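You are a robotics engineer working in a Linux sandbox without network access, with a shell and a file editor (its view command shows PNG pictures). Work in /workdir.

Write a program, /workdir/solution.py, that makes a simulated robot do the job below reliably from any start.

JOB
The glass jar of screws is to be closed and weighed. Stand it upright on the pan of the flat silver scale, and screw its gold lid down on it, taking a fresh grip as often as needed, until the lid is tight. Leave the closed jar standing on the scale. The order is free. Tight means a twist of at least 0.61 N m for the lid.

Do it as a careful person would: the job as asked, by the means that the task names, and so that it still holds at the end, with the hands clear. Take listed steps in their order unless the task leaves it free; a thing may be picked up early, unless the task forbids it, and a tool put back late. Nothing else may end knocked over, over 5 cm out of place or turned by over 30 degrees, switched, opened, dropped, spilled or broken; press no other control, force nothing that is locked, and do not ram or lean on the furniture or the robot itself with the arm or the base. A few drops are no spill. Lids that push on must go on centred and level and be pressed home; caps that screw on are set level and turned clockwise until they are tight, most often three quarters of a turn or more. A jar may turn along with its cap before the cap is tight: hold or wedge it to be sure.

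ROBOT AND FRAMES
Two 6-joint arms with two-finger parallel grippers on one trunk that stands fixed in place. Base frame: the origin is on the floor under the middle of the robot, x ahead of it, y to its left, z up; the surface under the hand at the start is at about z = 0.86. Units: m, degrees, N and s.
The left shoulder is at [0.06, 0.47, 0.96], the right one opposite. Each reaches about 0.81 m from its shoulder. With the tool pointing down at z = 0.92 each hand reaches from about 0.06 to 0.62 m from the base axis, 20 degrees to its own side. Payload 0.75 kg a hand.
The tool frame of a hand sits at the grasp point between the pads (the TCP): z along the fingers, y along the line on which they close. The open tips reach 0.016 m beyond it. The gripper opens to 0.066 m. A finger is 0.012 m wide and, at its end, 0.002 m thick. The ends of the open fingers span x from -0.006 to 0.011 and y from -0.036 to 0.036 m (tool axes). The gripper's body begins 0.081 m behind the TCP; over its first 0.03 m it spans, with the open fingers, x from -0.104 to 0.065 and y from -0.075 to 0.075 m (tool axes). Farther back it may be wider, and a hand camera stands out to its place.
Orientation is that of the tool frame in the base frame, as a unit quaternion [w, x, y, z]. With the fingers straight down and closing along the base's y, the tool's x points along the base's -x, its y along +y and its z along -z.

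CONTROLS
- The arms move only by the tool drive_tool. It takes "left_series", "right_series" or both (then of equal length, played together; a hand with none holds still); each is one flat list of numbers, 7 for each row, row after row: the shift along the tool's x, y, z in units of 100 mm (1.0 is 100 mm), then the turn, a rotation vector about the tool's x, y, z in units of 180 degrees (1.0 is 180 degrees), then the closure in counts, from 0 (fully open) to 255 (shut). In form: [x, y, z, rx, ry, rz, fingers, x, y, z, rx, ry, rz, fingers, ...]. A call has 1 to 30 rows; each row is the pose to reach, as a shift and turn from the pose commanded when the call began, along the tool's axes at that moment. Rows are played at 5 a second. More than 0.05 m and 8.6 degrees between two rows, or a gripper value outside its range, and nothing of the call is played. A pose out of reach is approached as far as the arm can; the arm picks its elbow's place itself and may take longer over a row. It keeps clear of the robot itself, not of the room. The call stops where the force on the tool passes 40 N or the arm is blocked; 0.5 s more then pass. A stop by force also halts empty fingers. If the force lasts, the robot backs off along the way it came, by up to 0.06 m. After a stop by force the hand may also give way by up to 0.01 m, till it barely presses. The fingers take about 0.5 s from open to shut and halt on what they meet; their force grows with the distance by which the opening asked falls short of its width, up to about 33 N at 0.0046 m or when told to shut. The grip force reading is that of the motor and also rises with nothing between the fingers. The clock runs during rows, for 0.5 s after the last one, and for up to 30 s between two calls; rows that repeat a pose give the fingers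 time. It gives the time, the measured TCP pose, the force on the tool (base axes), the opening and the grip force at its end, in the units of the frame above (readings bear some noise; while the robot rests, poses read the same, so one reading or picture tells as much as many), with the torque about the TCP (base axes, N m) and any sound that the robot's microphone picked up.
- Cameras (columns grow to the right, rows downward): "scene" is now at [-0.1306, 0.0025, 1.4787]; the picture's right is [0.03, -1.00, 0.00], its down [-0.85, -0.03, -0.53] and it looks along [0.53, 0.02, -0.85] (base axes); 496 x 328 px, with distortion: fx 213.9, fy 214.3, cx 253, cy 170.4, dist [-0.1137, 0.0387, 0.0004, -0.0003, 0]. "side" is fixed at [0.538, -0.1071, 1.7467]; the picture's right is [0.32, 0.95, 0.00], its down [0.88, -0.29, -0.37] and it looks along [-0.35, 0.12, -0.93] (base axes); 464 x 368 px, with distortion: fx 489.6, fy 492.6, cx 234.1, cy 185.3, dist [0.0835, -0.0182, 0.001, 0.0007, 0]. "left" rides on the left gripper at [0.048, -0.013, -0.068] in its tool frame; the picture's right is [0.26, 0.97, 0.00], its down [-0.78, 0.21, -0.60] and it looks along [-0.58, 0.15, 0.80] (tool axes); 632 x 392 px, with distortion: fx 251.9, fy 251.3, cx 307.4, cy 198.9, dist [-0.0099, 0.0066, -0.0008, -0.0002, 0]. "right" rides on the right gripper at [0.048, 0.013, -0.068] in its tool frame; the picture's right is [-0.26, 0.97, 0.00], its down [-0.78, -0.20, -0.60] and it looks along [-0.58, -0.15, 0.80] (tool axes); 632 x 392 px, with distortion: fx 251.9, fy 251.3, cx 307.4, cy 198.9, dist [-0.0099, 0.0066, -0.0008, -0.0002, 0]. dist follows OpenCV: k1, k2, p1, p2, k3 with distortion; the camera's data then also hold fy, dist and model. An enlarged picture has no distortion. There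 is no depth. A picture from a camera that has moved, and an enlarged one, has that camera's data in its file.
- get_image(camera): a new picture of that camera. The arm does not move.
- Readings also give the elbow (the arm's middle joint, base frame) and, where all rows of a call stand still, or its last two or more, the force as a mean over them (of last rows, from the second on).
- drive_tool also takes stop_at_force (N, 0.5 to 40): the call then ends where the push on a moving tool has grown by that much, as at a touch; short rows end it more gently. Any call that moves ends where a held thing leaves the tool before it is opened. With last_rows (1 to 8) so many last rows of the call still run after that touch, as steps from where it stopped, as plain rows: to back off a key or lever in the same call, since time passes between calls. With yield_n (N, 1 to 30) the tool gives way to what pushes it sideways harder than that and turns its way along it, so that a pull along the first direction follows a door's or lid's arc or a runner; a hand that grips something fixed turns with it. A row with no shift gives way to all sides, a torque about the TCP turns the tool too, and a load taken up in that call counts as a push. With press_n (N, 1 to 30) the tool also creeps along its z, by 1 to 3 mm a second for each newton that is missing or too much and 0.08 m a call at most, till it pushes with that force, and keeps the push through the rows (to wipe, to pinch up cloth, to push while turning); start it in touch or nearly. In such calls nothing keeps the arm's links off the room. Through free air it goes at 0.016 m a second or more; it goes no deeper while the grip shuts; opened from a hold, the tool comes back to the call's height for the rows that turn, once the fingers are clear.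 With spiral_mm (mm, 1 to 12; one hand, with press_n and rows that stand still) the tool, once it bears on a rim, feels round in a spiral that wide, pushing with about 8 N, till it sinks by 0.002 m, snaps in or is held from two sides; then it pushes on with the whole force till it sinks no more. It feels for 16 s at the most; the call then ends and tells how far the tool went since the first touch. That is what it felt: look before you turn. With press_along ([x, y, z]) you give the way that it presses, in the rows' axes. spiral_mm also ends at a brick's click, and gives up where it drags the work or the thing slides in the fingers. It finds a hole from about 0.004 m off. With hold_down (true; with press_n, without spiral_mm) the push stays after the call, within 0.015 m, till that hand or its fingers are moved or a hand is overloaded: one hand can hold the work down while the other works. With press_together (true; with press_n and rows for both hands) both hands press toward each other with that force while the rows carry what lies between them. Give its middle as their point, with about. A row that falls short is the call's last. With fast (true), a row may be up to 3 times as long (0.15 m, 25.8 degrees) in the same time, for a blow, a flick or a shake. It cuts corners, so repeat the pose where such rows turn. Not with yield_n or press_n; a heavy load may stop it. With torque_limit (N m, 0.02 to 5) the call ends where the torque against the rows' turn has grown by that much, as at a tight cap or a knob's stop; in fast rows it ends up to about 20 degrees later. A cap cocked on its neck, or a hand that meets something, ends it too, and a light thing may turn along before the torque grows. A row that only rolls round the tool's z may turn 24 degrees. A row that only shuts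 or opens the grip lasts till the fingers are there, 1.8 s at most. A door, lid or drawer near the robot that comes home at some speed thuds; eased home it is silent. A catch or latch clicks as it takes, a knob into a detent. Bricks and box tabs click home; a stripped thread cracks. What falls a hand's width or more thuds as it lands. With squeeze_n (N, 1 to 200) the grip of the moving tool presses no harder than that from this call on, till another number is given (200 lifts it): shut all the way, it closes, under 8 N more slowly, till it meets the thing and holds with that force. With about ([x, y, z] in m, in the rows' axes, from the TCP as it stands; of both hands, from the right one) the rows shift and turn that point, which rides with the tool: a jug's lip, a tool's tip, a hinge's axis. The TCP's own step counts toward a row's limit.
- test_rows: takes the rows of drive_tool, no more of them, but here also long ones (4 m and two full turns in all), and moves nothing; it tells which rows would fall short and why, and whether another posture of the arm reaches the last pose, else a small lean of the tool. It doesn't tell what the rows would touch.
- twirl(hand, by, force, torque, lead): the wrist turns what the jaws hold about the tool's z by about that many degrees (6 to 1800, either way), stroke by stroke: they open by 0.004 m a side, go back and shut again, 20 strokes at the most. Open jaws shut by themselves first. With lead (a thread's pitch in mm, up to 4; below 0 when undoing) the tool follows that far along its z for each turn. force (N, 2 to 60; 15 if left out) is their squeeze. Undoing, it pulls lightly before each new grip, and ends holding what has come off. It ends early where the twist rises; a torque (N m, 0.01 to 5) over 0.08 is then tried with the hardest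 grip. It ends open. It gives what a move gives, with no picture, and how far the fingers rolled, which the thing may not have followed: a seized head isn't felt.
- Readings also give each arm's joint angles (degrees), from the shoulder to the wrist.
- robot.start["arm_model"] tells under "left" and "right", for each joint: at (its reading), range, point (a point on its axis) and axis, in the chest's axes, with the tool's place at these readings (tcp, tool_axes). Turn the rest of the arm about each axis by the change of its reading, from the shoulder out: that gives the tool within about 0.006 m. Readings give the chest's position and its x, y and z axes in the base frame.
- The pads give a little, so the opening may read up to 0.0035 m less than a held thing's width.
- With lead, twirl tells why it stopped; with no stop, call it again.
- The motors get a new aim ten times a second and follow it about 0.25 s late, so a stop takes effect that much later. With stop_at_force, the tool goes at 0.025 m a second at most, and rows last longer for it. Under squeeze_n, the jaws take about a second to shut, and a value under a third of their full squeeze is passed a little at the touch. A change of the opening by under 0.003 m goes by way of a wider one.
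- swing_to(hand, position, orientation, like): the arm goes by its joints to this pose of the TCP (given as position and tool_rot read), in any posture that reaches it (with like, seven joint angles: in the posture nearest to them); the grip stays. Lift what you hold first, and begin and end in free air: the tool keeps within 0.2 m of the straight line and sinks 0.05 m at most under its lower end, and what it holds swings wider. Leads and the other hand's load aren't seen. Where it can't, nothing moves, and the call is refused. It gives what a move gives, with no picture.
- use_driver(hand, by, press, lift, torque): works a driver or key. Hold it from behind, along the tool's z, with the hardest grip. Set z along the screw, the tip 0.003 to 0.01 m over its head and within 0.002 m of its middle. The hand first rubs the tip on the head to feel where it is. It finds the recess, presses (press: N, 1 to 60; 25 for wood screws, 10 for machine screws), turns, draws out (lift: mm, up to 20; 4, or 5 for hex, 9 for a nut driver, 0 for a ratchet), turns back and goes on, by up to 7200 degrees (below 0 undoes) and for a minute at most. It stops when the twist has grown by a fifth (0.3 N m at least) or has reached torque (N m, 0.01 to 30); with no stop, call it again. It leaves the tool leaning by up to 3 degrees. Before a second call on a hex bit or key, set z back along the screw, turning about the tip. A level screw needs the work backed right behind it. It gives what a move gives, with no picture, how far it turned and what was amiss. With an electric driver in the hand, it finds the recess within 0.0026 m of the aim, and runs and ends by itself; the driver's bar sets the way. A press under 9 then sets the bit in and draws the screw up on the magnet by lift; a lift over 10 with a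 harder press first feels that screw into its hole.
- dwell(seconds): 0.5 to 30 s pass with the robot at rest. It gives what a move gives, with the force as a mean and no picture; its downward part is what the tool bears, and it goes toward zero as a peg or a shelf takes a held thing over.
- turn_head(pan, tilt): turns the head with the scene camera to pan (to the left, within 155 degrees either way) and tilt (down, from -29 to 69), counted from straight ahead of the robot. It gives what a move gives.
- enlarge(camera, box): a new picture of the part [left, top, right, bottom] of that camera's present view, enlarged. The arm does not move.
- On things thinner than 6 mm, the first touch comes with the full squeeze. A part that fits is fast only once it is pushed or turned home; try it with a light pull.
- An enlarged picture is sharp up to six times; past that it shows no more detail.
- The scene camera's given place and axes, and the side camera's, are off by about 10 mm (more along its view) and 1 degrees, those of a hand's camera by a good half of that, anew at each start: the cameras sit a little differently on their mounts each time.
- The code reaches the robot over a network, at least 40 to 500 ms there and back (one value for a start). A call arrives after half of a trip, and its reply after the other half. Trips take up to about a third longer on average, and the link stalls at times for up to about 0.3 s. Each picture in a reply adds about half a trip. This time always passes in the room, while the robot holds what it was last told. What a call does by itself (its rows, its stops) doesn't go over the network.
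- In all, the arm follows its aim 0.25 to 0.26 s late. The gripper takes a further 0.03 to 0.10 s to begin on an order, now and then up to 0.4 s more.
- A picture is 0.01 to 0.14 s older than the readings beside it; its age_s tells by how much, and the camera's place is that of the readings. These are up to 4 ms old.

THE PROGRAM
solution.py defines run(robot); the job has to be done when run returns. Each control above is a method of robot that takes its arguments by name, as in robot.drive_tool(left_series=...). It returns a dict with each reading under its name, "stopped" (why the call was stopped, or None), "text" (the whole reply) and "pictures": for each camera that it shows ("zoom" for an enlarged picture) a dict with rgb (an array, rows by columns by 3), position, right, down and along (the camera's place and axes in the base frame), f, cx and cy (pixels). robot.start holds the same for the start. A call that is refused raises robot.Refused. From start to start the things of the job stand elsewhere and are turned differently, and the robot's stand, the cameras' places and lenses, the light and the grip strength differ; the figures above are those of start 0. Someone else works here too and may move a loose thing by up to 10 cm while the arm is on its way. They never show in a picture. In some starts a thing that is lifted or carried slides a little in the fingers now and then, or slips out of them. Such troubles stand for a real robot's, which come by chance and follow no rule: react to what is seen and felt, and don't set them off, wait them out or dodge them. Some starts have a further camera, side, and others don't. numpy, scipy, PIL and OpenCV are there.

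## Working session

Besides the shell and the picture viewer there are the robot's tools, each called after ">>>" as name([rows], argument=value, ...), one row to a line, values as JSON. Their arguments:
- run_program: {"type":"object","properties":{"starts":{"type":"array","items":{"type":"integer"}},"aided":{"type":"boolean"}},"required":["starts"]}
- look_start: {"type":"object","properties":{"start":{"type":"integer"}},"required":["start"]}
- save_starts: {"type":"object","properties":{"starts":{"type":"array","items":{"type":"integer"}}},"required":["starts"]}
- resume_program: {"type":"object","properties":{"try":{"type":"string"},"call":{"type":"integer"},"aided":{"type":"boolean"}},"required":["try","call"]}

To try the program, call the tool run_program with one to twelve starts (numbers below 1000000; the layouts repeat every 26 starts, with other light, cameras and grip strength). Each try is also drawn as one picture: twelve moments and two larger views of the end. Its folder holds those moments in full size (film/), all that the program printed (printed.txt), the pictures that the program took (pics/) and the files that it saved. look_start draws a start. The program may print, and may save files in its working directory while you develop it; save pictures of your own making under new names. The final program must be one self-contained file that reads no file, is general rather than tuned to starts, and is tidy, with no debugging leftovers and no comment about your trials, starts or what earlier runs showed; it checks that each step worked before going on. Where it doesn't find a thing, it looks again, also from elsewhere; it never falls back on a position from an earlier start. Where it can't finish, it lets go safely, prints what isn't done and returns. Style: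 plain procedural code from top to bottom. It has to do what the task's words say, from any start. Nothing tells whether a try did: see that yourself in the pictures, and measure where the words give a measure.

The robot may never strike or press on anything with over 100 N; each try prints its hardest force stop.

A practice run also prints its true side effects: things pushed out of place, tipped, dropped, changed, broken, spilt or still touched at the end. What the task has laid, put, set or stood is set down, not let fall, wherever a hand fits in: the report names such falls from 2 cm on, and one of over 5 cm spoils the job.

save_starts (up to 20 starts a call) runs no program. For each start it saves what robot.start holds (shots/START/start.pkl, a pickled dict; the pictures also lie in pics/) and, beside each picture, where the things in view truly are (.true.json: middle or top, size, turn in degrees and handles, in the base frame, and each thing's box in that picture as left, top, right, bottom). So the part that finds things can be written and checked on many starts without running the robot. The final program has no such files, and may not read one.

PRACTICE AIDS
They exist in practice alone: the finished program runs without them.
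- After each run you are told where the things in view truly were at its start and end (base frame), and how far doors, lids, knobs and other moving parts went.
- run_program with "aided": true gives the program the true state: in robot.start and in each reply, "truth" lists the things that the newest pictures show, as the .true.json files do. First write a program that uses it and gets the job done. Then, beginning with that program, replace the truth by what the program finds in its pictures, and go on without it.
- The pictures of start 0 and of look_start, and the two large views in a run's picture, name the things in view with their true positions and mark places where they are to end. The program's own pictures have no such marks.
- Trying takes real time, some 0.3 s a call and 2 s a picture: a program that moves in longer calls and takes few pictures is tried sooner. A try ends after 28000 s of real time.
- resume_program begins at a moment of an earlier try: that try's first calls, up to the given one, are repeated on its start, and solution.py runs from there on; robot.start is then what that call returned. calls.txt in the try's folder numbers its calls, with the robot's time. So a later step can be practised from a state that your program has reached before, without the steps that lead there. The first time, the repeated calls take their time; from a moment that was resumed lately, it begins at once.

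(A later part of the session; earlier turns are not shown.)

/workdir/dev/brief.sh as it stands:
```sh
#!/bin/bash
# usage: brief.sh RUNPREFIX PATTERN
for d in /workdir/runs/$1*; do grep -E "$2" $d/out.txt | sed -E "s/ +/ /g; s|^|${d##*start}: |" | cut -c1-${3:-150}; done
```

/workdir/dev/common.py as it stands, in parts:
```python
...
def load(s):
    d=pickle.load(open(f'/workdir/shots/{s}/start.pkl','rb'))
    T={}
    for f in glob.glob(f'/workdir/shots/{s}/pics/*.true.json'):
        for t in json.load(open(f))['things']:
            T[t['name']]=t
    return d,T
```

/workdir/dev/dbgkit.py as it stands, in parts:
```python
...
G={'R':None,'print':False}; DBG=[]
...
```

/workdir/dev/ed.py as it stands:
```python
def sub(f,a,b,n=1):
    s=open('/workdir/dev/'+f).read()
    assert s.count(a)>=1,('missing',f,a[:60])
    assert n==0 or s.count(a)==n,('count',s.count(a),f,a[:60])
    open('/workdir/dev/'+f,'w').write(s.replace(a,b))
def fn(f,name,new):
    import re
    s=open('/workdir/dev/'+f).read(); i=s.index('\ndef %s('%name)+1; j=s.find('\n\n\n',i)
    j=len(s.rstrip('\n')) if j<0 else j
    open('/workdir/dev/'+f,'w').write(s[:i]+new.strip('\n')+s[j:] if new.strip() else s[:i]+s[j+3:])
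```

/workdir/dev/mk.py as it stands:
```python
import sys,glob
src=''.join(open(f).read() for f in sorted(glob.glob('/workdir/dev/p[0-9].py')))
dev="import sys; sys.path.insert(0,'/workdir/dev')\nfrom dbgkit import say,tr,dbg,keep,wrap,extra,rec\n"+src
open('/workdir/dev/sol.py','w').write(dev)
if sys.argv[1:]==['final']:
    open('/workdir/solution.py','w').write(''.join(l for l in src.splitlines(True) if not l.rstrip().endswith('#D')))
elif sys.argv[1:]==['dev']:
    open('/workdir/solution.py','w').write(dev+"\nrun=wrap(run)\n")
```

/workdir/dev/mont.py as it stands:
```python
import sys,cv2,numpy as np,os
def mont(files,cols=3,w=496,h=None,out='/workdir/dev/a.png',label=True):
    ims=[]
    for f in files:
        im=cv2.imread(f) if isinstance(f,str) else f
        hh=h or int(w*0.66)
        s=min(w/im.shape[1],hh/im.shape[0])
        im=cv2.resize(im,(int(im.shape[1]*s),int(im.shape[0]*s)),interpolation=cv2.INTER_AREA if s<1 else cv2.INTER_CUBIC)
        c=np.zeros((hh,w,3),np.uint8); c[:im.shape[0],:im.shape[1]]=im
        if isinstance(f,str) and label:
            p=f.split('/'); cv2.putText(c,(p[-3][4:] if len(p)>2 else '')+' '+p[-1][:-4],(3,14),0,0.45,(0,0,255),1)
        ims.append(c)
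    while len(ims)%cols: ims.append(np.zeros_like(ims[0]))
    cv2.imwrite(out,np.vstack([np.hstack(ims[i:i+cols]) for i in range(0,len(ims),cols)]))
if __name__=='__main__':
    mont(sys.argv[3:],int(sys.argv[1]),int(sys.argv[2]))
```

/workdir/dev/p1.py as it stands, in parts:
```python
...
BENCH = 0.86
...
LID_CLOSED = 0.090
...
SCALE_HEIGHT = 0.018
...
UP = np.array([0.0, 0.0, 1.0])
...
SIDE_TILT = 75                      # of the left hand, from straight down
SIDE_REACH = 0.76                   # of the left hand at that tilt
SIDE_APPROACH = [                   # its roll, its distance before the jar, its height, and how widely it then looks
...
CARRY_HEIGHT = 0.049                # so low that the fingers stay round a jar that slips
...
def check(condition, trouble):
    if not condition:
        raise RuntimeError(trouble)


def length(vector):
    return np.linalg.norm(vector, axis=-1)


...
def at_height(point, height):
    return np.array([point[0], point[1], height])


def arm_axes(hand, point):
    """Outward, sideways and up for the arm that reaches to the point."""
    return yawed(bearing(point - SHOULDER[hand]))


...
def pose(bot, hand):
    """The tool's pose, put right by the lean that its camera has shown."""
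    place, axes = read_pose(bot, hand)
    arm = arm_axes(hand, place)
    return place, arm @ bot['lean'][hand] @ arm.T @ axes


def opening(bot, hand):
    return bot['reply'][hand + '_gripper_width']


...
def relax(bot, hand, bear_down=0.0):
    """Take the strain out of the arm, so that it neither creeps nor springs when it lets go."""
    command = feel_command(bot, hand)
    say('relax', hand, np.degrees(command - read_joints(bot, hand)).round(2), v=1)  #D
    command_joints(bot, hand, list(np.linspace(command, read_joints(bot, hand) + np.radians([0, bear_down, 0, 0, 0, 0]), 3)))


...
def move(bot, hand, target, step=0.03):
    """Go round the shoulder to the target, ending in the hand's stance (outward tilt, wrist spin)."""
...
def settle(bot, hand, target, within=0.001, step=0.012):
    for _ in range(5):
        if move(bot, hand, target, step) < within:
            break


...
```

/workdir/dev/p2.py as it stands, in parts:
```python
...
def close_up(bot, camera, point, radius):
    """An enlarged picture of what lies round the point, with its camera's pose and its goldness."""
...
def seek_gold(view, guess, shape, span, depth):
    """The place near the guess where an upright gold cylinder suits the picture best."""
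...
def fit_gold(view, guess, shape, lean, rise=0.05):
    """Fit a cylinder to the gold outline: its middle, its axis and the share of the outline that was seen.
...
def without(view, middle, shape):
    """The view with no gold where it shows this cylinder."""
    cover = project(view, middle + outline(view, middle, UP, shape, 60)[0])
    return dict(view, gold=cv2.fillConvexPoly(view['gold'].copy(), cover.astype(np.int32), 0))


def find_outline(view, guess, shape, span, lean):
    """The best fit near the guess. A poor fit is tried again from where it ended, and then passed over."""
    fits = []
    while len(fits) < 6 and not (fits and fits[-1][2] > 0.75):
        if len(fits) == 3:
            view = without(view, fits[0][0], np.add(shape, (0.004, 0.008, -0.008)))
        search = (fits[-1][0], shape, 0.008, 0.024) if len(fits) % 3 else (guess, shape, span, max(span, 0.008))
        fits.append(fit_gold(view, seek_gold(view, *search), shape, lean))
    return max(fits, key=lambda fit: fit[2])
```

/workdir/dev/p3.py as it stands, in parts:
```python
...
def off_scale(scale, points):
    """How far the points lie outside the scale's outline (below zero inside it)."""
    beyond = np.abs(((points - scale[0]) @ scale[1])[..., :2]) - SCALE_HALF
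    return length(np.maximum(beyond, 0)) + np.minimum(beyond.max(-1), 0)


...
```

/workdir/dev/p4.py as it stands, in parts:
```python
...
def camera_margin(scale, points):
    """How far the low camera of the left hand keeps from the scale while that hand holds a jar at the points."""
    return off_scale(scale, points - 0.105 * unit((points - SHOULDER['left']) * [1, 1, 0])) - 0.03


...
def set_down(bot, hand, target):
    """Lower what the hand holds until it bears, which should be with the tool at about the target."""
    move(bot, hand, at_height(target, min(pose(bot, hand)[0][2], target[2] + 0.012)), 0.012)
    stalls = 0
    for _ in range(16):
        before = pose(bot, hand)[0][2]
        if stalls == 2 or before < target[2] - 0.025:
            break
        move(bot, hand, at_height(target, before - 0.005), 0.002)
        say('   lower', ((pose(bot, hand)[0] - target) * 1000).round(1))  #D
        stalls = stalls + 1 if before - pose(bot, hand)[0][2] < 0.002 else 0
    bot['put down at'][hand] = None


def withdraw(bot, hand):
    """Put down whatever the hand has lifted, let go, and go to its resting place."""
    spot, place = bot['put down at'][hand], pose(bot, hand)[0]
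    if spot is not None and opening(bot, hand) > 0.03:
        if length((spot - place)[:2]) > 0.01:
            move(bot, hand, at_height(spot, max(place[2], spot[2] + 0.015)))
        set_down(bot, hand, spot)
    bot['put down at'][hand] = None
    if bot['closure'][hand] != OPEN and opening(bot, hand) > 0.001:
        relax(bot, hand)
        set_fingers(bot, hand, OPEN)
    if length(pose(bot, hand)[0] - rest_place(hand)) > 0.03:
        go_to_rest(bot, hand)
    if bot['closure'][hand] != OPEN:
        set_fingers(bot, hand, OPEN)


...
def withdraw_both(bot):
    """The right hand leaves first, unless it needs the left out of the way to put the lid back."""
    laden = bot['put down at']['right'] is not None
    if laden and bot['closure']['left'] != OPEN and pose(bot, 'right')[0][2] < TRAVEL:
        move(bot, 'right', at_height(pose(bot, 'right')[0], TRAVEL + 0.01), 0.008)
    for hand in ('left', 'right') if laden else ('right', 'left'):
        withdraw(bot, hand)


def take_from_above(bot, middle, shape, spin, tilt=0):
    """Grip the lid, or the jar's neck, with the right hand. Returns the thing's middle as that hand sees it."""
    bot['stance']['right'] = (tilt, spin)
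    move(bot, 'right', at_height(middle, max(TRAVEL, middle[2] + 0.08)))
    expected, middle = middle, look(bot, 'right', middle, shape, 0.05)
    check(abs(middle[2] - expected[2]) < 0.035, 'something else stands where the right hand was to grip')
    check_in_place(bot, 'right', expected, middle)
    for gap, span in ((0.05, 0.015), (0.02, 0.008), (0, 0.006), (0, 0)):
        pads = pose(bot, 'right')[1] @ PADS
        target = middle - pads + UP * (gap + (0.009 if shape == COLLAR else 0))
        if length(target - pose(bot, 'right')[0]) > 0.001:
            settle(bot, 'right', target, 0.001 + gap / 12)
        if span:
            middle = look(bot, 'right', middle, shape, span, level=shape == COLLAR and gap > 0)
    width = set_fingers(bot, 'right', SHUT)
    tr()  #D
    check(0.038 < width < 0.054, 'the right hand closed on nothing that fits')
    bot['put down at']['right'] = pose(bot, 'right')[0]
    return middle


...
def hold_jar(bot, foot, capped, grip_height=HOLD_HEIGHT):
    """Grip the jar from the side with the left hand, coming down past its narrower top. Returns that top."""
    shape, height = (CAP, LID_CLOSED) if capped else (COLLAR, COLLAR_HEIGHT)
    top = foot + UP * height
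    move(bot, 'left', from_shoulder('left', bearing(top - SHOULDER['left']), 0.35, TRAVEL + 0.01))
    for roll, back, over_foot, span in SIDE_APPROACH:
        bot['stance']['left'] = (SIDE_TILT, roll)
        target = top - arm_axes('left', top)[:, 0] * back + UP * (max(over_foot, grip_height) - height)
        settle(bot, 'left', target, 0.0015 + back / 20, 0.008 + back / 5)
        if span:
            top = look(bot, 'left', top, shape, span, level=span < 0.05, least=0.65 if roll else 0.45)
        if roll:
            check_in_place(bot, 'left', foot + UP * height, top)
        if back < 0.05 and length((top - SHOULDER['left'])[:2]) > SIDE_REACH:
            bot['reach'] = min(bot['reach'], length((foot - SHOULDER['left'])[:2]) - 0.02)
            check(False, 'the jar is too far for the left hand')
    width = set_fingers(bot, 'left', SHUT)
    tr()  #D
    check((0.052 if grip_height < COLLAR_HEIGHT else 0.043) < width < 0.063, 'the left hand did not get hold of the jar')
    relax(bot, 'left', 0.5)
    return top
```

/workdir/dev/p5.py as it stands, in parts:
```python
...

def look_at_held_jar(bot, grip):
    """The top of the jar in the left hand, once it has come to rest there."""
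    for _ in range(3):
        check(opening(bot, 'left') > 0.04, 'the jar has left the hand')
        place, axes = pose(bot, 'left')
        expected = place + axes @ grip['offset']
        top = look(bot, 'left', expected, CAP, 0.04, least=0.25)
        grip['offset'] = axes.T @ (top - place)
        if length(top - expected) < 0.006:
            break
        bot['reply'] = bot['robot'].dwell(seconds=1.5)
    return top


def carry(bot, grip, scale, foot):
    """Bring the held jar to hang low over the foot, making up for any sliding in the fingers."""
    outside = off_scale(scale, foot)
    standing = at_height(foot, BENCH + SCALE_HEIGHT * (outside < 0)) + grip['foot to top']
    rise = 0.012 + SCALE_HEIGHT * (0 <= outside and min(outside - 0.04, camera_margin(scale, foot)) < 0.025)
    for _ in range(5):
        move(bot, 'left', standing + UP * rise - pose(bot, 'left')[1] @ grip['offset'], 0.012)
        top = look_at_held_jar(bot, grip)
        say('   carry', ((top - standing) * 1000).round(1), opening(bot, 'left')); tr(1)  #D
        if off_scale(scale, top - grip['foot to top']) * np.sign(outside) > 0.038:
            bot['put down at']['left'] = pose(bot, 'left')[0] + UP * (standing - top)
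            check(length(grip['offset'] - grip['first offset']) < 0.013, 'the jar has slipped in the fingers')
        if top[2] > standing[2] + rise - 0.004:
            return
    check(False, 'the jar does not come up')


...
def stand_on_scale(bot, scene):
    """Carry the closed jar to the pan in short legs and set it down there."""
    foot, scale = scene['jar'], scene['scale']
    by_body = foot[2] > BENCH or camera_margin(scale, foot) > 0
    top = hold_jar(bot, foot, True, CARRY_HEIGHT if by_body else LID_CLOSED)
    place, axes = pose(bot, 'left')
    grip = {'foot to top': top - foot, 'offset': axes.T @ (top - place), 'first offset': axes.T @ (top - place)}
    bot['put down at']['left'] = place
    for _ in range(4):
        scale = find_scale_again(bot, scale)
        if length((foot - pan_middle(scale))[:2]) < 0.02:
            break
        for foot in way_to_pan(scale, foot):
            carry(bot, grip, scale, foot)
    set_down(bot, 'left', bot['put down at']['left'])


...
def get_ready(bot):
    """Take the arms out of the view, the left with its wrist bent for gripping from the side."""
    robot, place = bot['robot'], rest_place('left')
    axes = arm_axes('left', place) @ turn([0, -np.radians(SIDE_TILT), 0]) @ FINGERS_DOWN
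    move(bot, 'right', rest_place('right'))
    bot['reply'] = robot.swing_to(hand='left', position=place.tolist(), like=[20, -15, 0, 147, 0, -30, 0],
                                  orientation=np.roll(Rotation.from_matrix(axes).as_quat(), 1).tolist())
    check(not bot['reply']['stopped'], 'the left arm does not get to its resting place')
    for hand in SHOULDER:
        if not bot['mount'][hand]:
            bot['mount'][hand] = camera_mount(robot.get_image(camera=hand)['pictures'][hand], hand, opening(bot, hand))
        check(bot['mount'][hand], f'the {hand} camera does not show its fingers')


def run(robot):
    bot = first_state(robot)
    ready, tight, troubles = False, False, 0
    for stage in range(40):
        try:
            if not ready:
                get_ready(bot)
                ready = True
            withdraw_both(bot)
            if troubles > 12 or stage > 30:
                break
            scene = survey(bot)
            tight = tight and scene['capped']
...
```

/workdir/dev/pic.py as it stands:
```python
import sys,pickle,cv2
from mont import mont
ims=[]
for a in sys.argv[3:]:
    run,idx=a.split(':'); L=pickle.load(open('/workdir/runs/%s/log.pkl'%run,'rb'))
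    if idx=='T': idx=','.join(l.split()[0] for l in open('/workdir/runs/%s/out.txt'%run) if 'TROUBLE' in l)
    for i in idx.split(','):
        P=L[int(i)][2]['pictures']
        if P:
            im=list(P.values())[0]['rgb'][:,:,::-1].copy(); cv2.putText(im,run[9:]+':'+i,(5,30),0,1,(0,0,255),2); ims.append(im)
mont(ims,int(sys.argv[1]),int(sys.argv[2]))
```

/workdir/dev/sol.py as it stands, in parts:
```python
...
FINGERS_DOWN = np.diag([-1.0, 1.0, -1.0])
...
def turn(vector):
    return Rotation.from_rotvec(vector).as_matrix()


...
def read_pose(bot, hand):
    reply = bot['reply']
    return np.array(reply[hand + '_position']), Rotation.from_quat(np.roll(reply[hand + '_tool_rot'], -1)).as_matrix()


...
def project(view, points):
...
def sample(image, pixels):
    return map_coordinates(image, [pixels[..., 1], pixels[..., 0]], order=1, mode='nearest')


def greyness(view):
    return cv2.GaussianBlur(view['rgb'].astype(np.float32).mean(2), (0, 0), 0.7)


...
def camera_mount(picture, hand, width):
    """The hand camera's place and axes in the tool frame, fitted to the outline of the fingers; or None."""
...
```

```bash
cd /workdir/dev && grep -n -B26 -A3 -m1 TROUBLE ../runs/021_start35/all.txt | sed -E 's/ +/ /g; s/^[0-9]+.//' | cut -c1-140; echo; grep -B8 -A1 -m3 TROUBLE ../runs/021_start101/all.txt | sed -E 's/ +/ /g' | cut -c1-140; cat rd.py
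```

```text
185 291s move l [0.179 0.141 1.02 ] err [ 4.6 -1.7 -0.7] q [ -3. -21. -3.]
186 295s move l [ 0.262 -0.089 1.005] err [-4.1 -0.3 4.2] q [ 1. -16. 79.]
187 295s look l [ 0.304 -0.1709 0.934 ] [ 0.5 -1.8] seen 0.90 rel [ 45.7 -81.7 -75.2]
188 297s move l [ 0.281 -0.11 0.964] err [ 1.7 2.1 -0.9] q [ 0. -22. 79.]
189 297s look l [ 0.3032 -0.1683 0.9362] [ 0.3 -0.9] seen 0.98 rel [ 20.7 -60.2 -26.9]
190 302s move l [ 0.282 -0.113 0.932] err [ 2.1 -0.8 2.7] q [ -0. -24. -5.]
191 302s look l [ 0.3018 -0.1678 0.938 ] [ 0.7 -1.2] seen 0.78 rel [ 17.8 -54.4 3.1]
192 304s move l [ 0.288 -0.132 0.937] err [-0.7 0.4 -3.5] q [ 0. -19. -6.]
193 304s look l [ 0.3024 -0.1668 0.939 ] [0.1 0. ] seen 0.82 rel [ 14.8 -35.1 5.1]
194 306s move l [ 0.296 -0.151 0.939] err [-0. 0.4 0.4] q [ 0. -15. -6.]
195 306s look l [ 0.3033 -0.1671 0.9388] [-0.3 0.4] seen 0.87 rel [ 7. -16.6 -0.6]
196 308s move l [ 0.305 -0.171 0.939] err [ 0.1 0.9 -1.3] q [ -1. -12. -4.]
197 308s look l [ 0.3042 -0.1665 0.9379] [0.1 0.2] seen 0.78 rel [-0.6 3.4 0.5]
198 310s move l [ 0.306 -0.17 0.925] err [ 2.1 -0.4 2.5] q [ 1. -14. -6.]
199 311s move l [ 0.306 -0.17 0.925] err [ 0.2 0. -0.2] q [ 0. -15. -6.]
200 311s look l [ 0.3039 -0.1665 0.9379] [0.2 1.2] seen 0.83 rel [-1.9 3.7 13.2]
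201 314s move l [ 0.305 -0.17 0.897] err [-0.4 -0.8 -0.1] q [ -0. -19. -4.]
202 315s fingers left 255 0.0558 32.5 
202 315s T jar [0.3, -0.166, 0.907] y-63.0 t0 z[0.86, 0.953] lid [0.3, -0.166, 0.949] y46.0 t0 z[0.942, 0.957]
203 317s relax left [ 0.05 1.16 0.16 0.07 -0.3 0.27]
205 318s scale None 0.6
206 320s move l [ 0.305 -0.171 0.909] err [ -0.1 1.7 -10.8] q [ 0. -18. -3.]
207 320s look l [ 0.3187 -0.1718 1.0137] [6.4 3.1] seen 0.28 rel [ 14. -2.1 115.7]
209 323s look l [ 0.3187 -0.1717 1.0148] [6.1 6.2] seen 0.32 rel [ 14.2 -2.2 116. ]
209 323s carry [14.8 -4.9 76.8] 0.0558
209 323s T jar [0.3, -0.164, 0.909] y-63.0 t2 z[0.861, 0.957] lid [0.301, -0.165, 0.951] y47.0 t2 z[0.943, 0.96]
209 323s TROUBLE the jar has slipped in the fingers
209 323s T jar [0.3, -0.164, 0.909] y-63.0 t2 z[0.861, 0.957] lid [0.301, -0.165, 0.951] y47.0 t2 z[0.943, 0.96]
210 327s TROUBLE the left arm stopped: stopped in row 11 (left hand): the force on the tool passed its limit at 40 N (the readings are from 
210 327s T jar [0.305, -0.173, 0.909] y-63.0 t2 z[0.861, 0.957] lid [0.305, -0.172, 0.951] y47.0 t2 z[0.943, 0.96]

161 268s look l [ 0.3318 -0.1823 0.9456] [-0.2 1.5] seen 0.84 rel [-1.3 3.6 14.4]
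162 270s move l [ 0.333 -0.186 0.905] err [ 0.9 -0.1 1.3] q [ -1. -17. 2.]
163 272s fingers left 255 0.0559 33.1 
163 272s T jar [0.329, -0.183, 0.907] y-164.0 t0 z[0.86, 0.953] lid [0.329, -0.183, 0.949] y46.0 t0 z[0.942, 0.957]
164 274s relax left [-0.01 0.9 0.17 -0. -0.14 -0.02]
166 276s scale (array([ 0.257, -0.126, 0.878]), -20) 0.67
167 278s move l [ 0.334 -0.187 0.918] err [ -0.2 0.6 -12.1] q [ 1. -16. 1.]
168 278s look l [ 0.3443 -0.177 1.0016] [5.4 3.3] seen 0.23 rel [10.1 9.1 95.8]
168 278s TROUBLE the left hand does not find the jar where it was
168 278s T jar [0.329, -0.182, 0.907] y-164.0 t1 z[0.86, 0.954] lid [0.33, -0.183, 0.949] y46.0 t1 z[0.941, 0.958]
--
213 346s relax left [ 0.02 0.82 -0.14 0.04 0.11 0.12]
215 348s scale (array([ 0.258, -0.129, 0.878]), -22) 0.65
216 350s move l [ 0.335 -0.188 0.915] err [ 0.3 1.1 -11.2] q [ 2. -15. -0.]
217 350s look l [ 0.3363 -0.1755 0.9965] [ 3.2 -0.4] seen 0.31 rel [ 0.8 11.8 92.9]
219 353s look l [ 0.3433 -0.1803 1.007 ] [4.4 2.7] seen 0.31 rel [ 7.9 7.6 101.8]
221 356s look l [ 0.3363 -0.1764 0.9998] [ 3.4 -0.4] seen 0.31 rel [ 0.9 11.8 92.9]
222 359s carry [ 2.8 7.8 54.3] 0.0559
222 359s T jar [0.331, -0.185, 0.912] y-164.0 t1 z[0.865, 0.959] lid [0.33, -0.186, 0.955] y46.0 t1 z[0.946, 0.963]
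222 359s TROUBLE the jar has slipped in the fingers
222 359s T jar [0.331, -0.185, 0.912] y-164.0 t1 z[0.865, 0.959] lid [0.33, -0.186, 0.955] y46.0 t1 z[0.946, 0.963]
--
267 427s relax left [-0.07 1.05 -0.23 -0.04 0.16 -0.21]
269 428s scale (array([ 0.258, -0.129, 0.878]), -22) 0.66
270 431s move l [ 0.334 -0.192 0.918] err [ -1.3 0.4 -10.4] q [ 1. -15. 1.]
271 431s look l [ 0.3337 -0.1782 0.9971] [ 3.3 -4.5] seen 0.31 rel [ 1.1 13.2 89.9]
273 434s look l [ 0.3409 -0.182 1.0074] [4.6 2.7] seen 0.27 rel [ 8.4 9.3 98.4]
275 437s look l [ 0.3416 -0.1828 1.0103] [ 9.1 -0.9] seen 0.26 rel [ 9.4 8.8 99.9]
275 437s carry [ 8.8 3.2 64.5] 0.0555
275 437s T jar [0.327, -0.187, 0.911] y-164.0 t1 z[0.865, 0.958] lid [0.327, -0.188, 0.954] y46.0 t1 z[0.946, 0.962]
275 437s TROUBLE the jar has slipped in the fingers
275 437s T jar [0.327, -0.187, 0.911] y-164.0 t1 z[0.865, 0.958] lid [0.327, -0.188, 0.954] y46.0 t1 z[0.946, 0.962]
import pickle,sys,re
L=pickle.load(open('/workdir/runs/'+sys.argv[1]+'/log.pkl','rb')); h=sys.argv[2]
for i in range(int(sys.argv[3]),int(sys.argv[4])+1):
    n,k,r=L[i]
    if 'clock' in r: print(i,n[:5],r['clock'],r[h+'_position'],'w',r[h+'_gripper_width'],r[h+'_grasp_force'],'F',r[h+'_force'],'M',r[h+'_ft_torque'],[l[:130] for l in r['text'].split('\n') if not re.match(r'(left_|right_|chest|head|clock|\w+ joints allow)',l)])
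```

```bash
cd /workdir/dev && python3 - <<'E'
import pickle,glob
s=[]
for d in sorted(glob.glob('/workdir/runs/021*'))+sorted(glob.glob('/workdir/runs/018_start35')):
    K=[k for k in pickle.load(open(d+'/looks.pkl','rb')) if k['span']==0.04]
    s.append('%s:%d'%(d.split('/')[-1],K[0]['i']))
import os; os.system('python3 pic.py 3 500 '+' '.join(s)+' 021_start101:166 021_start35:205')
E
python3 rd.py 021_start35 left 209 214 | cut -c1-150
```

```text
210 drive 326.7 [0.3092, -0.1791, 0.8987] w 0.0558 33.5 F [3.8, -12.1, -2.4] M [0.06, 0.13, 0.05] ['stops so far: 1, the hardest at 40 N', 'stopped in
211 dwell 328.9 [0.3092, -0.1787, 0.8983] w 0.0558 32.4 F [4.0, -11.8, -4.0] M [-0.07, 0.04, 0.03] ['stops so far: 1, the hardest at 40 N']
212 drive 330.6 [0.3041, -0.168, 0.8973] w 0.0558 33.0 F [8.3, -17.9, -6.9] M [-0.45, -0.21, -0.03] ['stops so far: 1, the hardest at 40 N']
213 drive 333.2 [0.3081, -0.1774, 0.8975] w 0.0558 33.4 F [3.6, -9.8, -2.3] M [0.08, 0.09, 0.09] ['stops so far: 2, the hardest at 40 N', 'stopped in 
214 dwell 335.4 [0.3081, -0.1771, 0.8973] w 0.0558 32.5 F [4.0, -10.3, -2.8] M [-0.14, 0.02, 0.08] ['stops so far: 2, the hardest at 40 N']
```

View /workdir/dev/a.png

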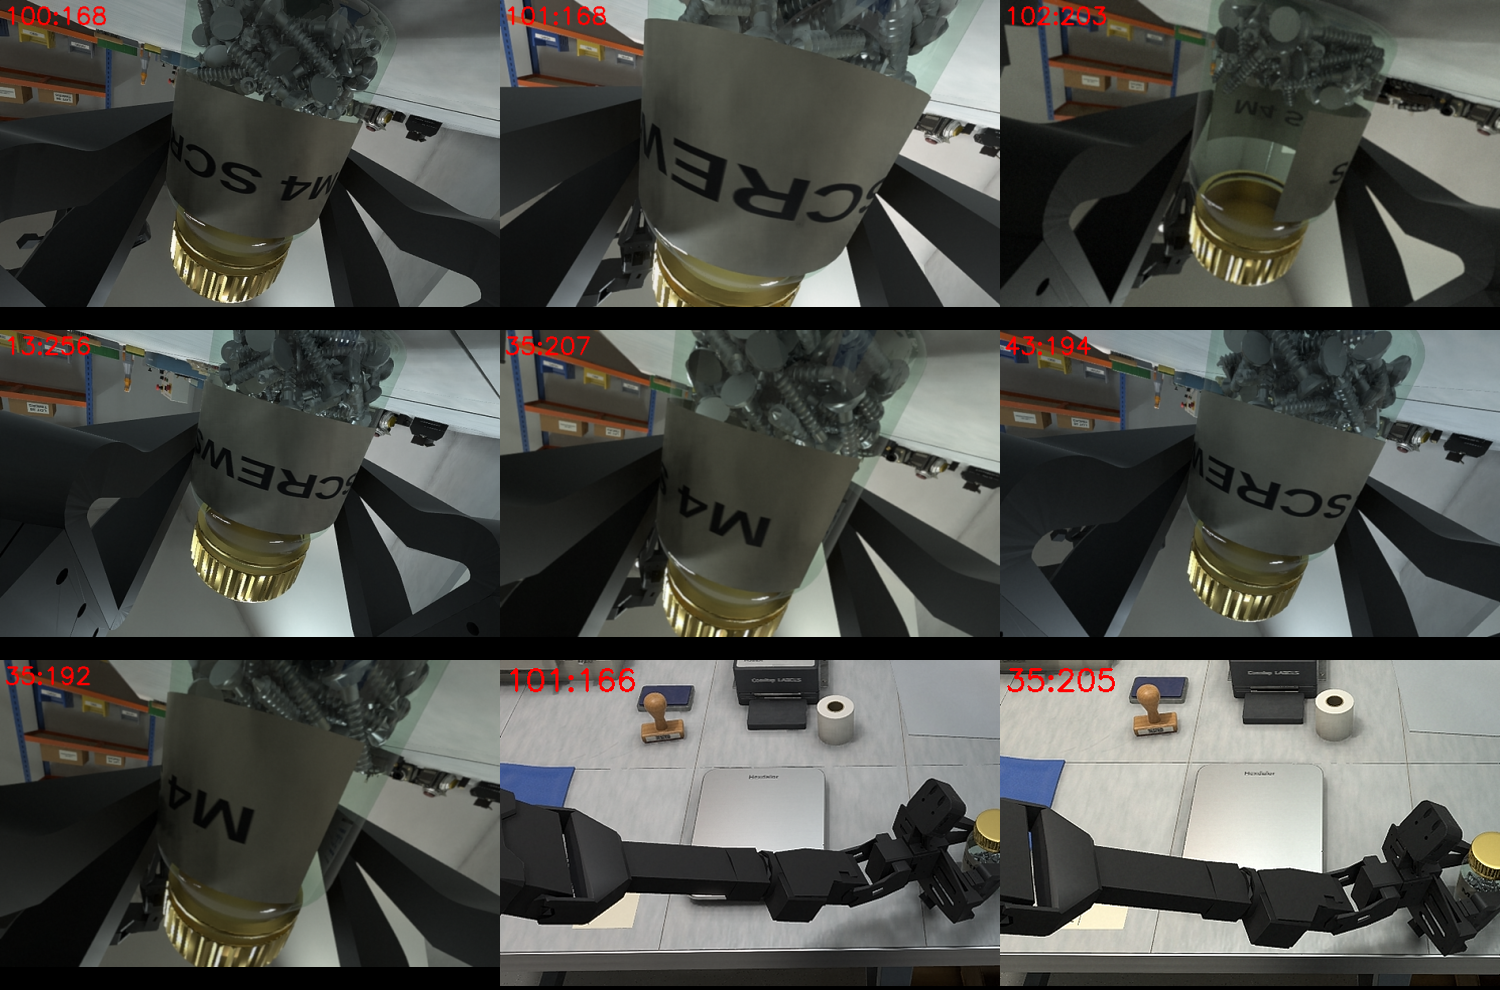

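```bash
cd /workdir/dev && cat > t3.py <<'E'
import sys,pickle,glob
from sol import *
h,a=np.mgrid[-0.034:0.0221:0.0005,-0.6:0.61:0.02]
A=turn([0,-np.radians(75),0])@FINGERS_DOWN
FACE=np.stack([-0.004-0.028*np.cos(a),0.028*np.sin(a),h],-1)@A
ims=[]
for d in sorted(sum([glob.glob('/workdir/runs/%s*'%p) for p in sys.argv[1:]],[])):
    L=pickle.load(open(d+'/log.pkl','rb')); K=pickle.load(open(d+'/looks.pkl','rb')); ref=None; out=''; n=0
    for k in K:
        if k['span']!=0.04:
            ref=None; continue
        r=[L[j][2] for j in range(k['i']) if 'left_position' in L[j][2]][-1]
        place,axes=read_pose({'reply':r},'left')
        if ref is None or 1:
            import dbgkit; dbgkit.G['print']=-1
            if not out: mp,ma=camera_mount(L[0][2]['pictures']['left'],'left',L[0][2]['left_gripper_width'])
        v=dict(L[k['i']][2]['pictures']['zoom'],position=mp,axes=ma)
        f=sample(np.log(cv2.GaussianBlur(greyness(v),(0,0),1.5)+10),project(v,FACE)); f=np.clip(np.diff(cv2.GaussianBlur(f,(0,0),1.5),axis=0),-0.05,0.05)
        T={t['name']:t for t in L[k['i']][2]['truth']}
        tz=T['screw jar']['centre'][2]-place[2]
        if ref is None:
            ref=f; t0=tz; n+=1; out+=' ||'
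            if n>3: break
            if n==1 or r['left_gripper_width']<0.052: ims.append(f[::-1])
        m=cv2.matchTemplate(f,ref[32:-6,6:-6],cv2.TM_CCOEFF_NORMED)
        i=np.unravel_index(m.argmax(),m.shape); out+=' %.1f/%.0f(%d)'%((32-i[0])/2,(t0-tz)*1000,m.max()*100)
    print(d[14:],out)
cv2.imwrite('a.png',cv2.resize(np.hstack(ims)*2500+128,None,fx=2,fy=2))
E
python3 t3.py 018 019 021
```

```text
018_start13 
018_start29  || 0.0/0(100) 0.0/0(97) -1.0/1(78) -1.0/0(79) -1.0/1(78) -1.0/1(78) -1.0/0(79) -1.0/0(80) -1.0/0(79) -1.0/-0(79) -1.0/1(79) -1.0/0(78) -1.0/0(78) -1.0/0(77) -1.0/1(76) -1.0/0(76) -1.0/-0(76) -1.0/0(74) -1.0/-0(74) -1.0/-1(73)
018_start35  || 0.0/0(100) 0.0/-0(98) 0.0/1(96) -3.0/34(18) -3.0/34(18) || 0.0/0(100) 0.0/-0(97) 0.0/1(97) 0.0/0(95) 0.0/1(96) 0.0/0(92) 0.0/1(92) 0.0/0(91) 0.0/1(90) 0.0/1(87) 0.0/1(83) 0.0/1(80) 0.0/1(79) 0.0/1(80) 0.0/1(79) 0.0/2(79)
018_start39 
018_start43  || 0.0/0(100) 0.0/1(99) 0.0/1(99) 0.0/1(98) -0.5/42(30) -0.5/42(30) || 0.0/0(100) 0.0/0(98) 0.0/0(96) 0.0/-0(96) 0.0/-0(95) 0.0/0(94) 0.0/-0(94) 0.0/0(92) 0.0/0(91) 0.0/-0(91) 0.0/-1(90) 0.0/0(88) 0.0/-0(88) 0.0/-1(88)
018_start44  || 0.0/0(100) 0.0/0(98) 0.0/1(95) 0.0/1(94) 0.0/1(95) -1.5/2(79) -1.5/2(79) -1.5/3(79) -1.5/2(79) -1.5/3(79) -1.5/2(79) -1.5/3(80) -1.5/3(80) -1.5/3(80) -1.5/2(79) -1.5/2(77) -1.5/3(78)
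019_start13  || 0.0/0(100) 0.0/1(98) 0.0/1(96) || 0.0/0(99) 0.0/-1(98) || 0.0/0(100) 0.0/1(97) 0.0/1(98) 0.0/1(97) 0.0/1(98) 0.0/2(86) 0.0/2(87) 0.0/2(86) 0.0/3(86) 0.0/2(86) 0.0/2(86) 0.0/2(85) 0.0/3(85) 0.0/3(84)
019_start39  || 0.0/0(100) 0.0/1(99) 0.0/0(99) 0.0/1(97) 0.0/1(97) 0.0/1(97) 0.0/1(96) 0.0/2(96) 0.0/2(96) 0.0/2(95) 0.0/2(94) 0.0/2(95) 0.0/2(94) 0.0/3(93) 0.0/2(93) 0.0/2(93)
019_start4  || 0.0/0(100) 0.0/-0(99) -1.0/0(51) -1.0/1(50) -1.0/0(51) -1.0/0(50) -1.0/1(49) -1.0/-0(49) -1.0/0(49) -1.0/0(48) -1.0/0(48) -1.0/0(47) -1.0/-0(46) 0.0/0(44) 0.0/0(44) 0.0/0(44) 0.0/0(43) 0.0/-0(43) -1.0/1(42)
019_start43  || 0.0/0(100) 0.0/-1(97) 0.0/0(98) 0.0/-0(98) 0.0/-1(97) 0.0/-1(98) 0.0/-0(97) 0.0/-0(96) 0.0/-1(96) 0.0/-0(95) 0.0/-1(94) 0.0/-1(94) 0.5/-0(55) 0.5/-0(56) 0.5/0(55) 0.5/-0(55)
021_start100  || 0.0/0(100) 0.0/0(97) 0.0/-0(96) 0.0/0(94) 0.0/0(95) 0.0/-1(95) 0.0/-0(93) 0.0/-0(94) 0.0/-1(92) 0.0/-0(92) 0.0/-1(90) 0.0/-1(89) 0.0/-1(87) 0.0/-1(85) 0.0/-1(84) 0.0/-1(83) 0.0/-1(83) 0.0/-1(84) 0.0/-2(84)
021_start101  || 0.0/0(99) || 0.0/0(100) 0.0/-0(99) 0.0/-1(99) || 0.0/0(99) 0.0/1(99) 0.0/1(99) ||
021_start102  || 0.0/0(100) 0.0/1(98) 0.0/-0(94) 0.0/0(94) 0.0/0(95) 0.0/0(94) 0.0/0(93) 0.0/1(93) 0.0/0(92) 0.0/0(92) 0.0/0(91) 0.0/0(91) 0.0/0(89) 0.0/0(88) 0.0/-0(87) 0.0/-0(87) 0.0/-0(86) 0.0/-1(86) 0.0/0(85) 0.0/-0(85) 0.0/0(84) 0.0/-1(83) 0.0/-1(82) 0.0/-1(82)
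021_start13  || 0.0/0(100) 0.0/-0(98) 0.0/-0(98) 0.0/0(98) 0.0/1(98) 0.0/1(98) 0.0/0(97) 0.0/0(97) 0.0/1(96) 0.0/1(96) 0.0/1(96) 0.0/2(96) 0.0/1(96) 0.0/2(95) 0.0/1(95) 0.0/2(95) 0.0/2(94) 0.0/2(94) 0.0/2(94)
021_start35  || 0.0/0(100) 0.0/-0(99)
021_start43  || 0.0/0(99) 0.0/-0(97) 0.0/-0(98) 0.0/-1(96) 0.0/-0(95) 0.0/-0(96) 0.0/-0(94) 0.0/-1(96) 0.0/-1(93) 0.0/-1(93) 0.0/-1(92) 0.0/-1(92) 0.0/-1(92) 0.0/-1(92) 0.0/-0(90) 0.0/-0(91) 0.0/-1(90) 0.0/-1(90) 0.0/-1(90) 0.0/-1(89)[ WARN:0@4.019] global loadsave.cpp:1063 imwrite_ Unsupported depth image for selected encoder is fallbacked to CV_8U.
```

View /workdir/dev/a.png

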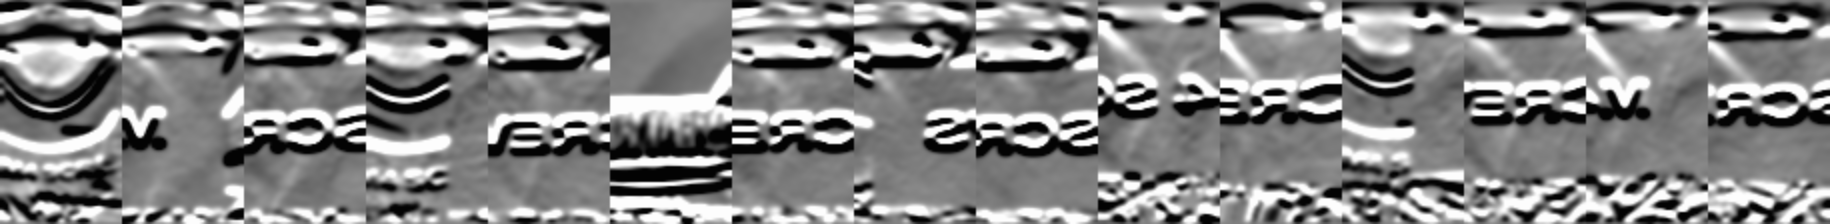

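```bash
cd /workdir/dev && cat > e8.py <<'E'
from ed import *
fn('p2.py','find_outline','''
def find_outline(view, guess, shape, span, lean):
    """The best fit near the guess. A poor fit is tried again from where it ended; a wide search then passes it over."""
    fits = []
    while len(fits) < (6 if span > 0.02 else 3) and not (fits and fits[-1][2] > 0.75):
        if len(fits) == 3:
            view = without(view, fits[0][0], np.add(shape, (0.004, 0.008, -0.008)))
        search = (fits[-1][0], shape, 0.008, 0.024) if len(fits) % 3 else (guess, shape, span, max(span, 0.008))
        middle, axis, seen = fit_gold(view, seek_gold(view, *search), shape, lean)
        fits.append((middle, axis, seen * (length(middle - guess) < 0.012 + 1.8 * span)))
    return max(fits, key=lambda fit: fit[2])
''')
sub('p4.py','''    move(bot, hand, at_height(target, min(pose(bot, hand)[0][2], target[2] + 0.012)), 0.012)
    stalls = 0
    for _ in range(16):''','''    bot['put down at'][hand], stalls = None, 0
    if hand == 'right':
        move(bot, hand, at_height(target, min(pose(bot, hand)[0][2], target[2] + 0.012)), 0.012)
    for _ in range(20):''')
sub('p4.py','''< 0.002 else 0
    bot['put down at'][hand] = None
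''','''< 0.002 else 0
''')
sub('p4.py','''            move(bot, hand, at_height(spot, max(place[2], spot[2] + 0.015)))
''','''            settle(bot, hand, place + 0.012 * UP, 0.004)
            move(bot, hand, at_height(spot, place[2] + 0.012), 0.02)
''')
fn('p5.py','look_at_held_jar','''
def face_of_held_jar(bot):
    """The level edges on the near side of the jar in the left hand, unrolled with a row for each millimetre."""
    place = pose(bot, 'left')[0]
    view = close_up(bot, 'left', place, 0.08)
    heights, angles = np.mgrid[-0.034:0.022:0.0005, -0.6:0.6:0.02]
    face = np.stack([-0.004 - 0.028 * np.cos(angles), 0.028 * np.sin(angles), heights], -1) @ SIDE_AXES
    shade = np.log(sample(greyness(view), project(view, place + face @ pose(bot, 'left')[1].T)) + 10)
    return np.clip(np.diff(cv2.GaussianBlur(shade, (0, 0), 2)[::2, ::2], axis=0), -0.1, 0.1)


def check_grip(bot, grip):
    """The jar has to be as wide between the fingers, and to sit as high in them, as when it was gripped."""
    match = cv2.matchTemplate(face_of_held_jar(bot), grip['face'][16:-4, 4:-4], cv2.TM_CCOEFF_NORMED).max(1)
    slide = (16 - match.argmax()) * 0.001
    say('   grip', slide, '%.2f' % match.max(), opening(bot, 'left'))  #D
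    check(opening(bot, 'left') > grip['width'] - 0.003 and match.max() > 0.4 and slide < 0.0045, 'the jar has slipped')
''')
fn('p5.py','carry','''
def carry(bot, grip, scale, foot):
    """Bring the held jar to hang low over the foot; near the scale, as high as it has to hang over that."""
    outside = off_scale(scale, foot)
    standing = at_height(foot, BENCH + SCALE_HEIGHT * (outside < 0)) + grip['foot to tool']
    rise = 0.012 + SCALE_HEIGHT * (0 <= outside and min(outside - 0.04, camera_margin(scale, foot)) < 0.025)
    if abs(outside) > 0.038:
        bot['put down at']['left'] = standing
    for _ in range(5):
        move(bot, 'left', standing + UP * rise, 0.012)
        check_grip(bot, grip)
        say('   carry', ((pose(bot, 'left')[0] - standing) * 1000).round(1)); tr(1)  #D
        if pose(bot, 'left')[0][2] > standing[2] + rise - 0.003:
            return
    check(False, 'the jar does not come up')
''')
sub('p5.py','''    top = hold_jar(bot, foot, True, CARRY_HEIGHT if by_body else LID_CLOSED)
    place, axes = pose(bot, 'left')
    grip = {'foot to top': top - foot, 'offset': axes.T @ (top - place), 'first offset': axes.T @ (top - place)}
    bot['put down at']['left'] = place
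''','''    hold_jar(bot, foot, True, CARRY_HEIGHT if by_body else LID_CLOSED)
    place = bot['put down at']['left'] = pose(bot, 'left')[0]
    grip = {'foot to tool': place - foot, 'width': opening(bot, 'left'), 'face': face_of_held_jar(bot)}
''')
sub('p4.py',' Returns that top."""','"""')
sub('p4.py','''    relax(bot, 'left', 0.5)
    return top
''','''    relax(bot, 'left', 0.5)
''')
sub('p4.py',''' Returns the thing's middle as that hand sees it."""''','"""')
sub('p4.py','''pose(bot, 'right')[0]
    return middle
''','''pose(bot, 'right')[0]
''')
sub('p1.py','SIDE_REACH =','SIDE_AXES = Rotation.from_euler(\'y\', -SIDE_TILT, degrees=True).as_matrix() @ FINGERS_DOWN\nSIDE_REACH =')
sub('p5.py',"arm_axes('left', place) @ turn([0, -np.radians(SIDE_TILT), 0]) @ FINGERS_DOWN","arm_axes('left', place) @ SIDE_AXES")
sub('p5.py','''    for stage in range(40):
        try:''','''    for stage in range(35):
        if troubles > 15:
            break
        try:''')
E
python3 e8.py && python3 mk.py dev && python3 -c "import sol" && python3 - <<'E'
import pickle,glob
o=[]
for f in sorted(glob.glob('/workdir/shots/*/start.pkl'),key=lambda s:int(s.split('/')[3])):
    s=pickle.load(open(f,'rb')); P=s['pictures']
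    o.append('%s:%s'%(f.split('/')[3],'/'.join('%d'%P[c]['f'] for c in('left','right','scene'))))
print(*o)
for f in sorted(glob.glob('/workdir/runs/021*/log.pkl')):
    P=pickle.load(open(f,'rb'))[0][2]['pictures']; print(f.split('/')[3],[(round(P[c]['f']),P[c]['rgb'].shape[:2],round(P[c]['cy'])) for c in('left','right','scene')])
E
```

```text
0:251/251/213 1:251/251/226 2:251/251/231 3:251/251/219 4:251/251/267 5:251/251/273 6:251/251/296 7:251/251/255 8:251/251/218 9:251/251/261 10:251/251/287 11:251/251/218 12:251/251/236 13:251/251/259 14:251/251/230 15:251/251/260 16:251/251/260 17:251/251/241 18:251/251/256 19:251/251/234 20:251/251/231 21:251/251/263 22:251/251/295 23:251/251/273 24:251/251/265 25:251/251/239 26:251/251/240 27:251/251/230 28:251/251/254 29:251/251/213 30:251/251/240 31:251/251/272 32:251/251/230 33:251/251/259 34:251/251/223 35:251/251/238 36:251/251/234 37:251/251/252 38:251/251/214 39:251/251/240
021_start100 [(252, (392, 632), 199), (252, (392, 632), 199), (282, (328, 496), 170)]
021_start101 [(252, (392, 632), 199), (252, (392, 632), 199), (256, (328, 496), 170)]
021_start102 [(252, (392, 632), 199), (252, (392, 632), 199), (236, (328, 496), 170)]
021_start13 [(252, (392, 632), 199), (252, (392, 632), 199), (259, (328, 496), 170)]
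021_start35 [(252, (392, 632), 199), (252, (392, 632), 199), (238, (328, 496), 170)]
021_start43 [(252, (392, 632), 199), (252, (392, 632), 199), (249, (328, 496), 170)]
```

```bash
cd /workdir/dev && ./brief.sh 021 ' mount ' 80; python3 - <<'E'
import pickle,glob
from sol import *
import dbgkit; dbgkit.G['print']=-1
o=[]
for i in range(26):
    s=pickle.load(open('/workdir/shots/%d/start.pkl'%i,'rb')); P=s['pictures']
    o.append('%d:%s'%(i,' '.join('%d,%d'%tuple(camera_mount(P[c],c,s[c+'_gripper_width'])[0][[0,2]]*1000) for c in('left','right'))))
print(' | '.join(o))
E
```

```text
100: 0 0s mount left [-1.2 1.1 0.6] [-0.4 0.5 0.1] 1.0
100: 0 0s mount right [ 3.1 0.7 -8.4] [-0. 0.5 0.2] 0.96875
101: 0 0s mount left [-13.2 2.3 16.5] [-0.1 0. 0.3] 0.984375
101: 0 0s mount right [2.5 1.3 7.3] [-0.4 -0. -0.3] 1.0
102: 0 0s mount left [ 6.6 -1. -6.7] [0.3 0.3 0.2] 1.0
102: 0 0s mount right [-2.2 -6. 7.1] [-0.8 -0.4 0.7] 0.984375
13: 0 0s mount left [ 1.6 -3.4 -10.2] [ 0.2 -0.1 -0.3] 0.984375
13: 0 0s mount right [3.2 2.9 1.4] [0.1 0. 0.4] 0.984375
35: 0 0s mount left [-4.2 1.2 9.6] [-0.6 0.4 0.3] 1.0
35: 0 0s mount right [-0.6 3. 3.2] [ 0.2 0.4 -0. ] 0.96875
43: 0 0s mount left [-4.3 -3.8 -0.2] [-0.4 0. -0.8] 1.0
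43: 0 0s mount right [-5.9 -0.7 8.5] [-0.4 -0.1 0.6] 0.984375
0:42,-54 50,-74 | 1:49,-72 45,-69 | 2:44,-60 43,-62 | 3:56,-77 44,-64 | 4:41,-70 40,-63 | 5:52,-74 42,-58 | 6:51,-71 52,-72 | 7:40,-61 45,-61 | 8:45,-63 55,-78 | 9:45,-68 40,-56 | 10:46,-70 46,-64 | 11:49,-79 54,-73 | 12:47,-71 39,-69 | 13:49,-77 50,-66 | 14:42,-63 56,-73 | 15:48,-62 45,-67 | 16:40,-60 42,-64 | 17:55,-71 48,-74 | 18:40,-63 46,-76 | 19:35,-57 40,-54 | 20:51,-73 43,-63 | 21:54,-79 47,-63 | 22:53,-74 49,-81 | 23:44,-70 50,-62 | 24:44,-60 42,-61 | 25:47,-70 45,-67
```

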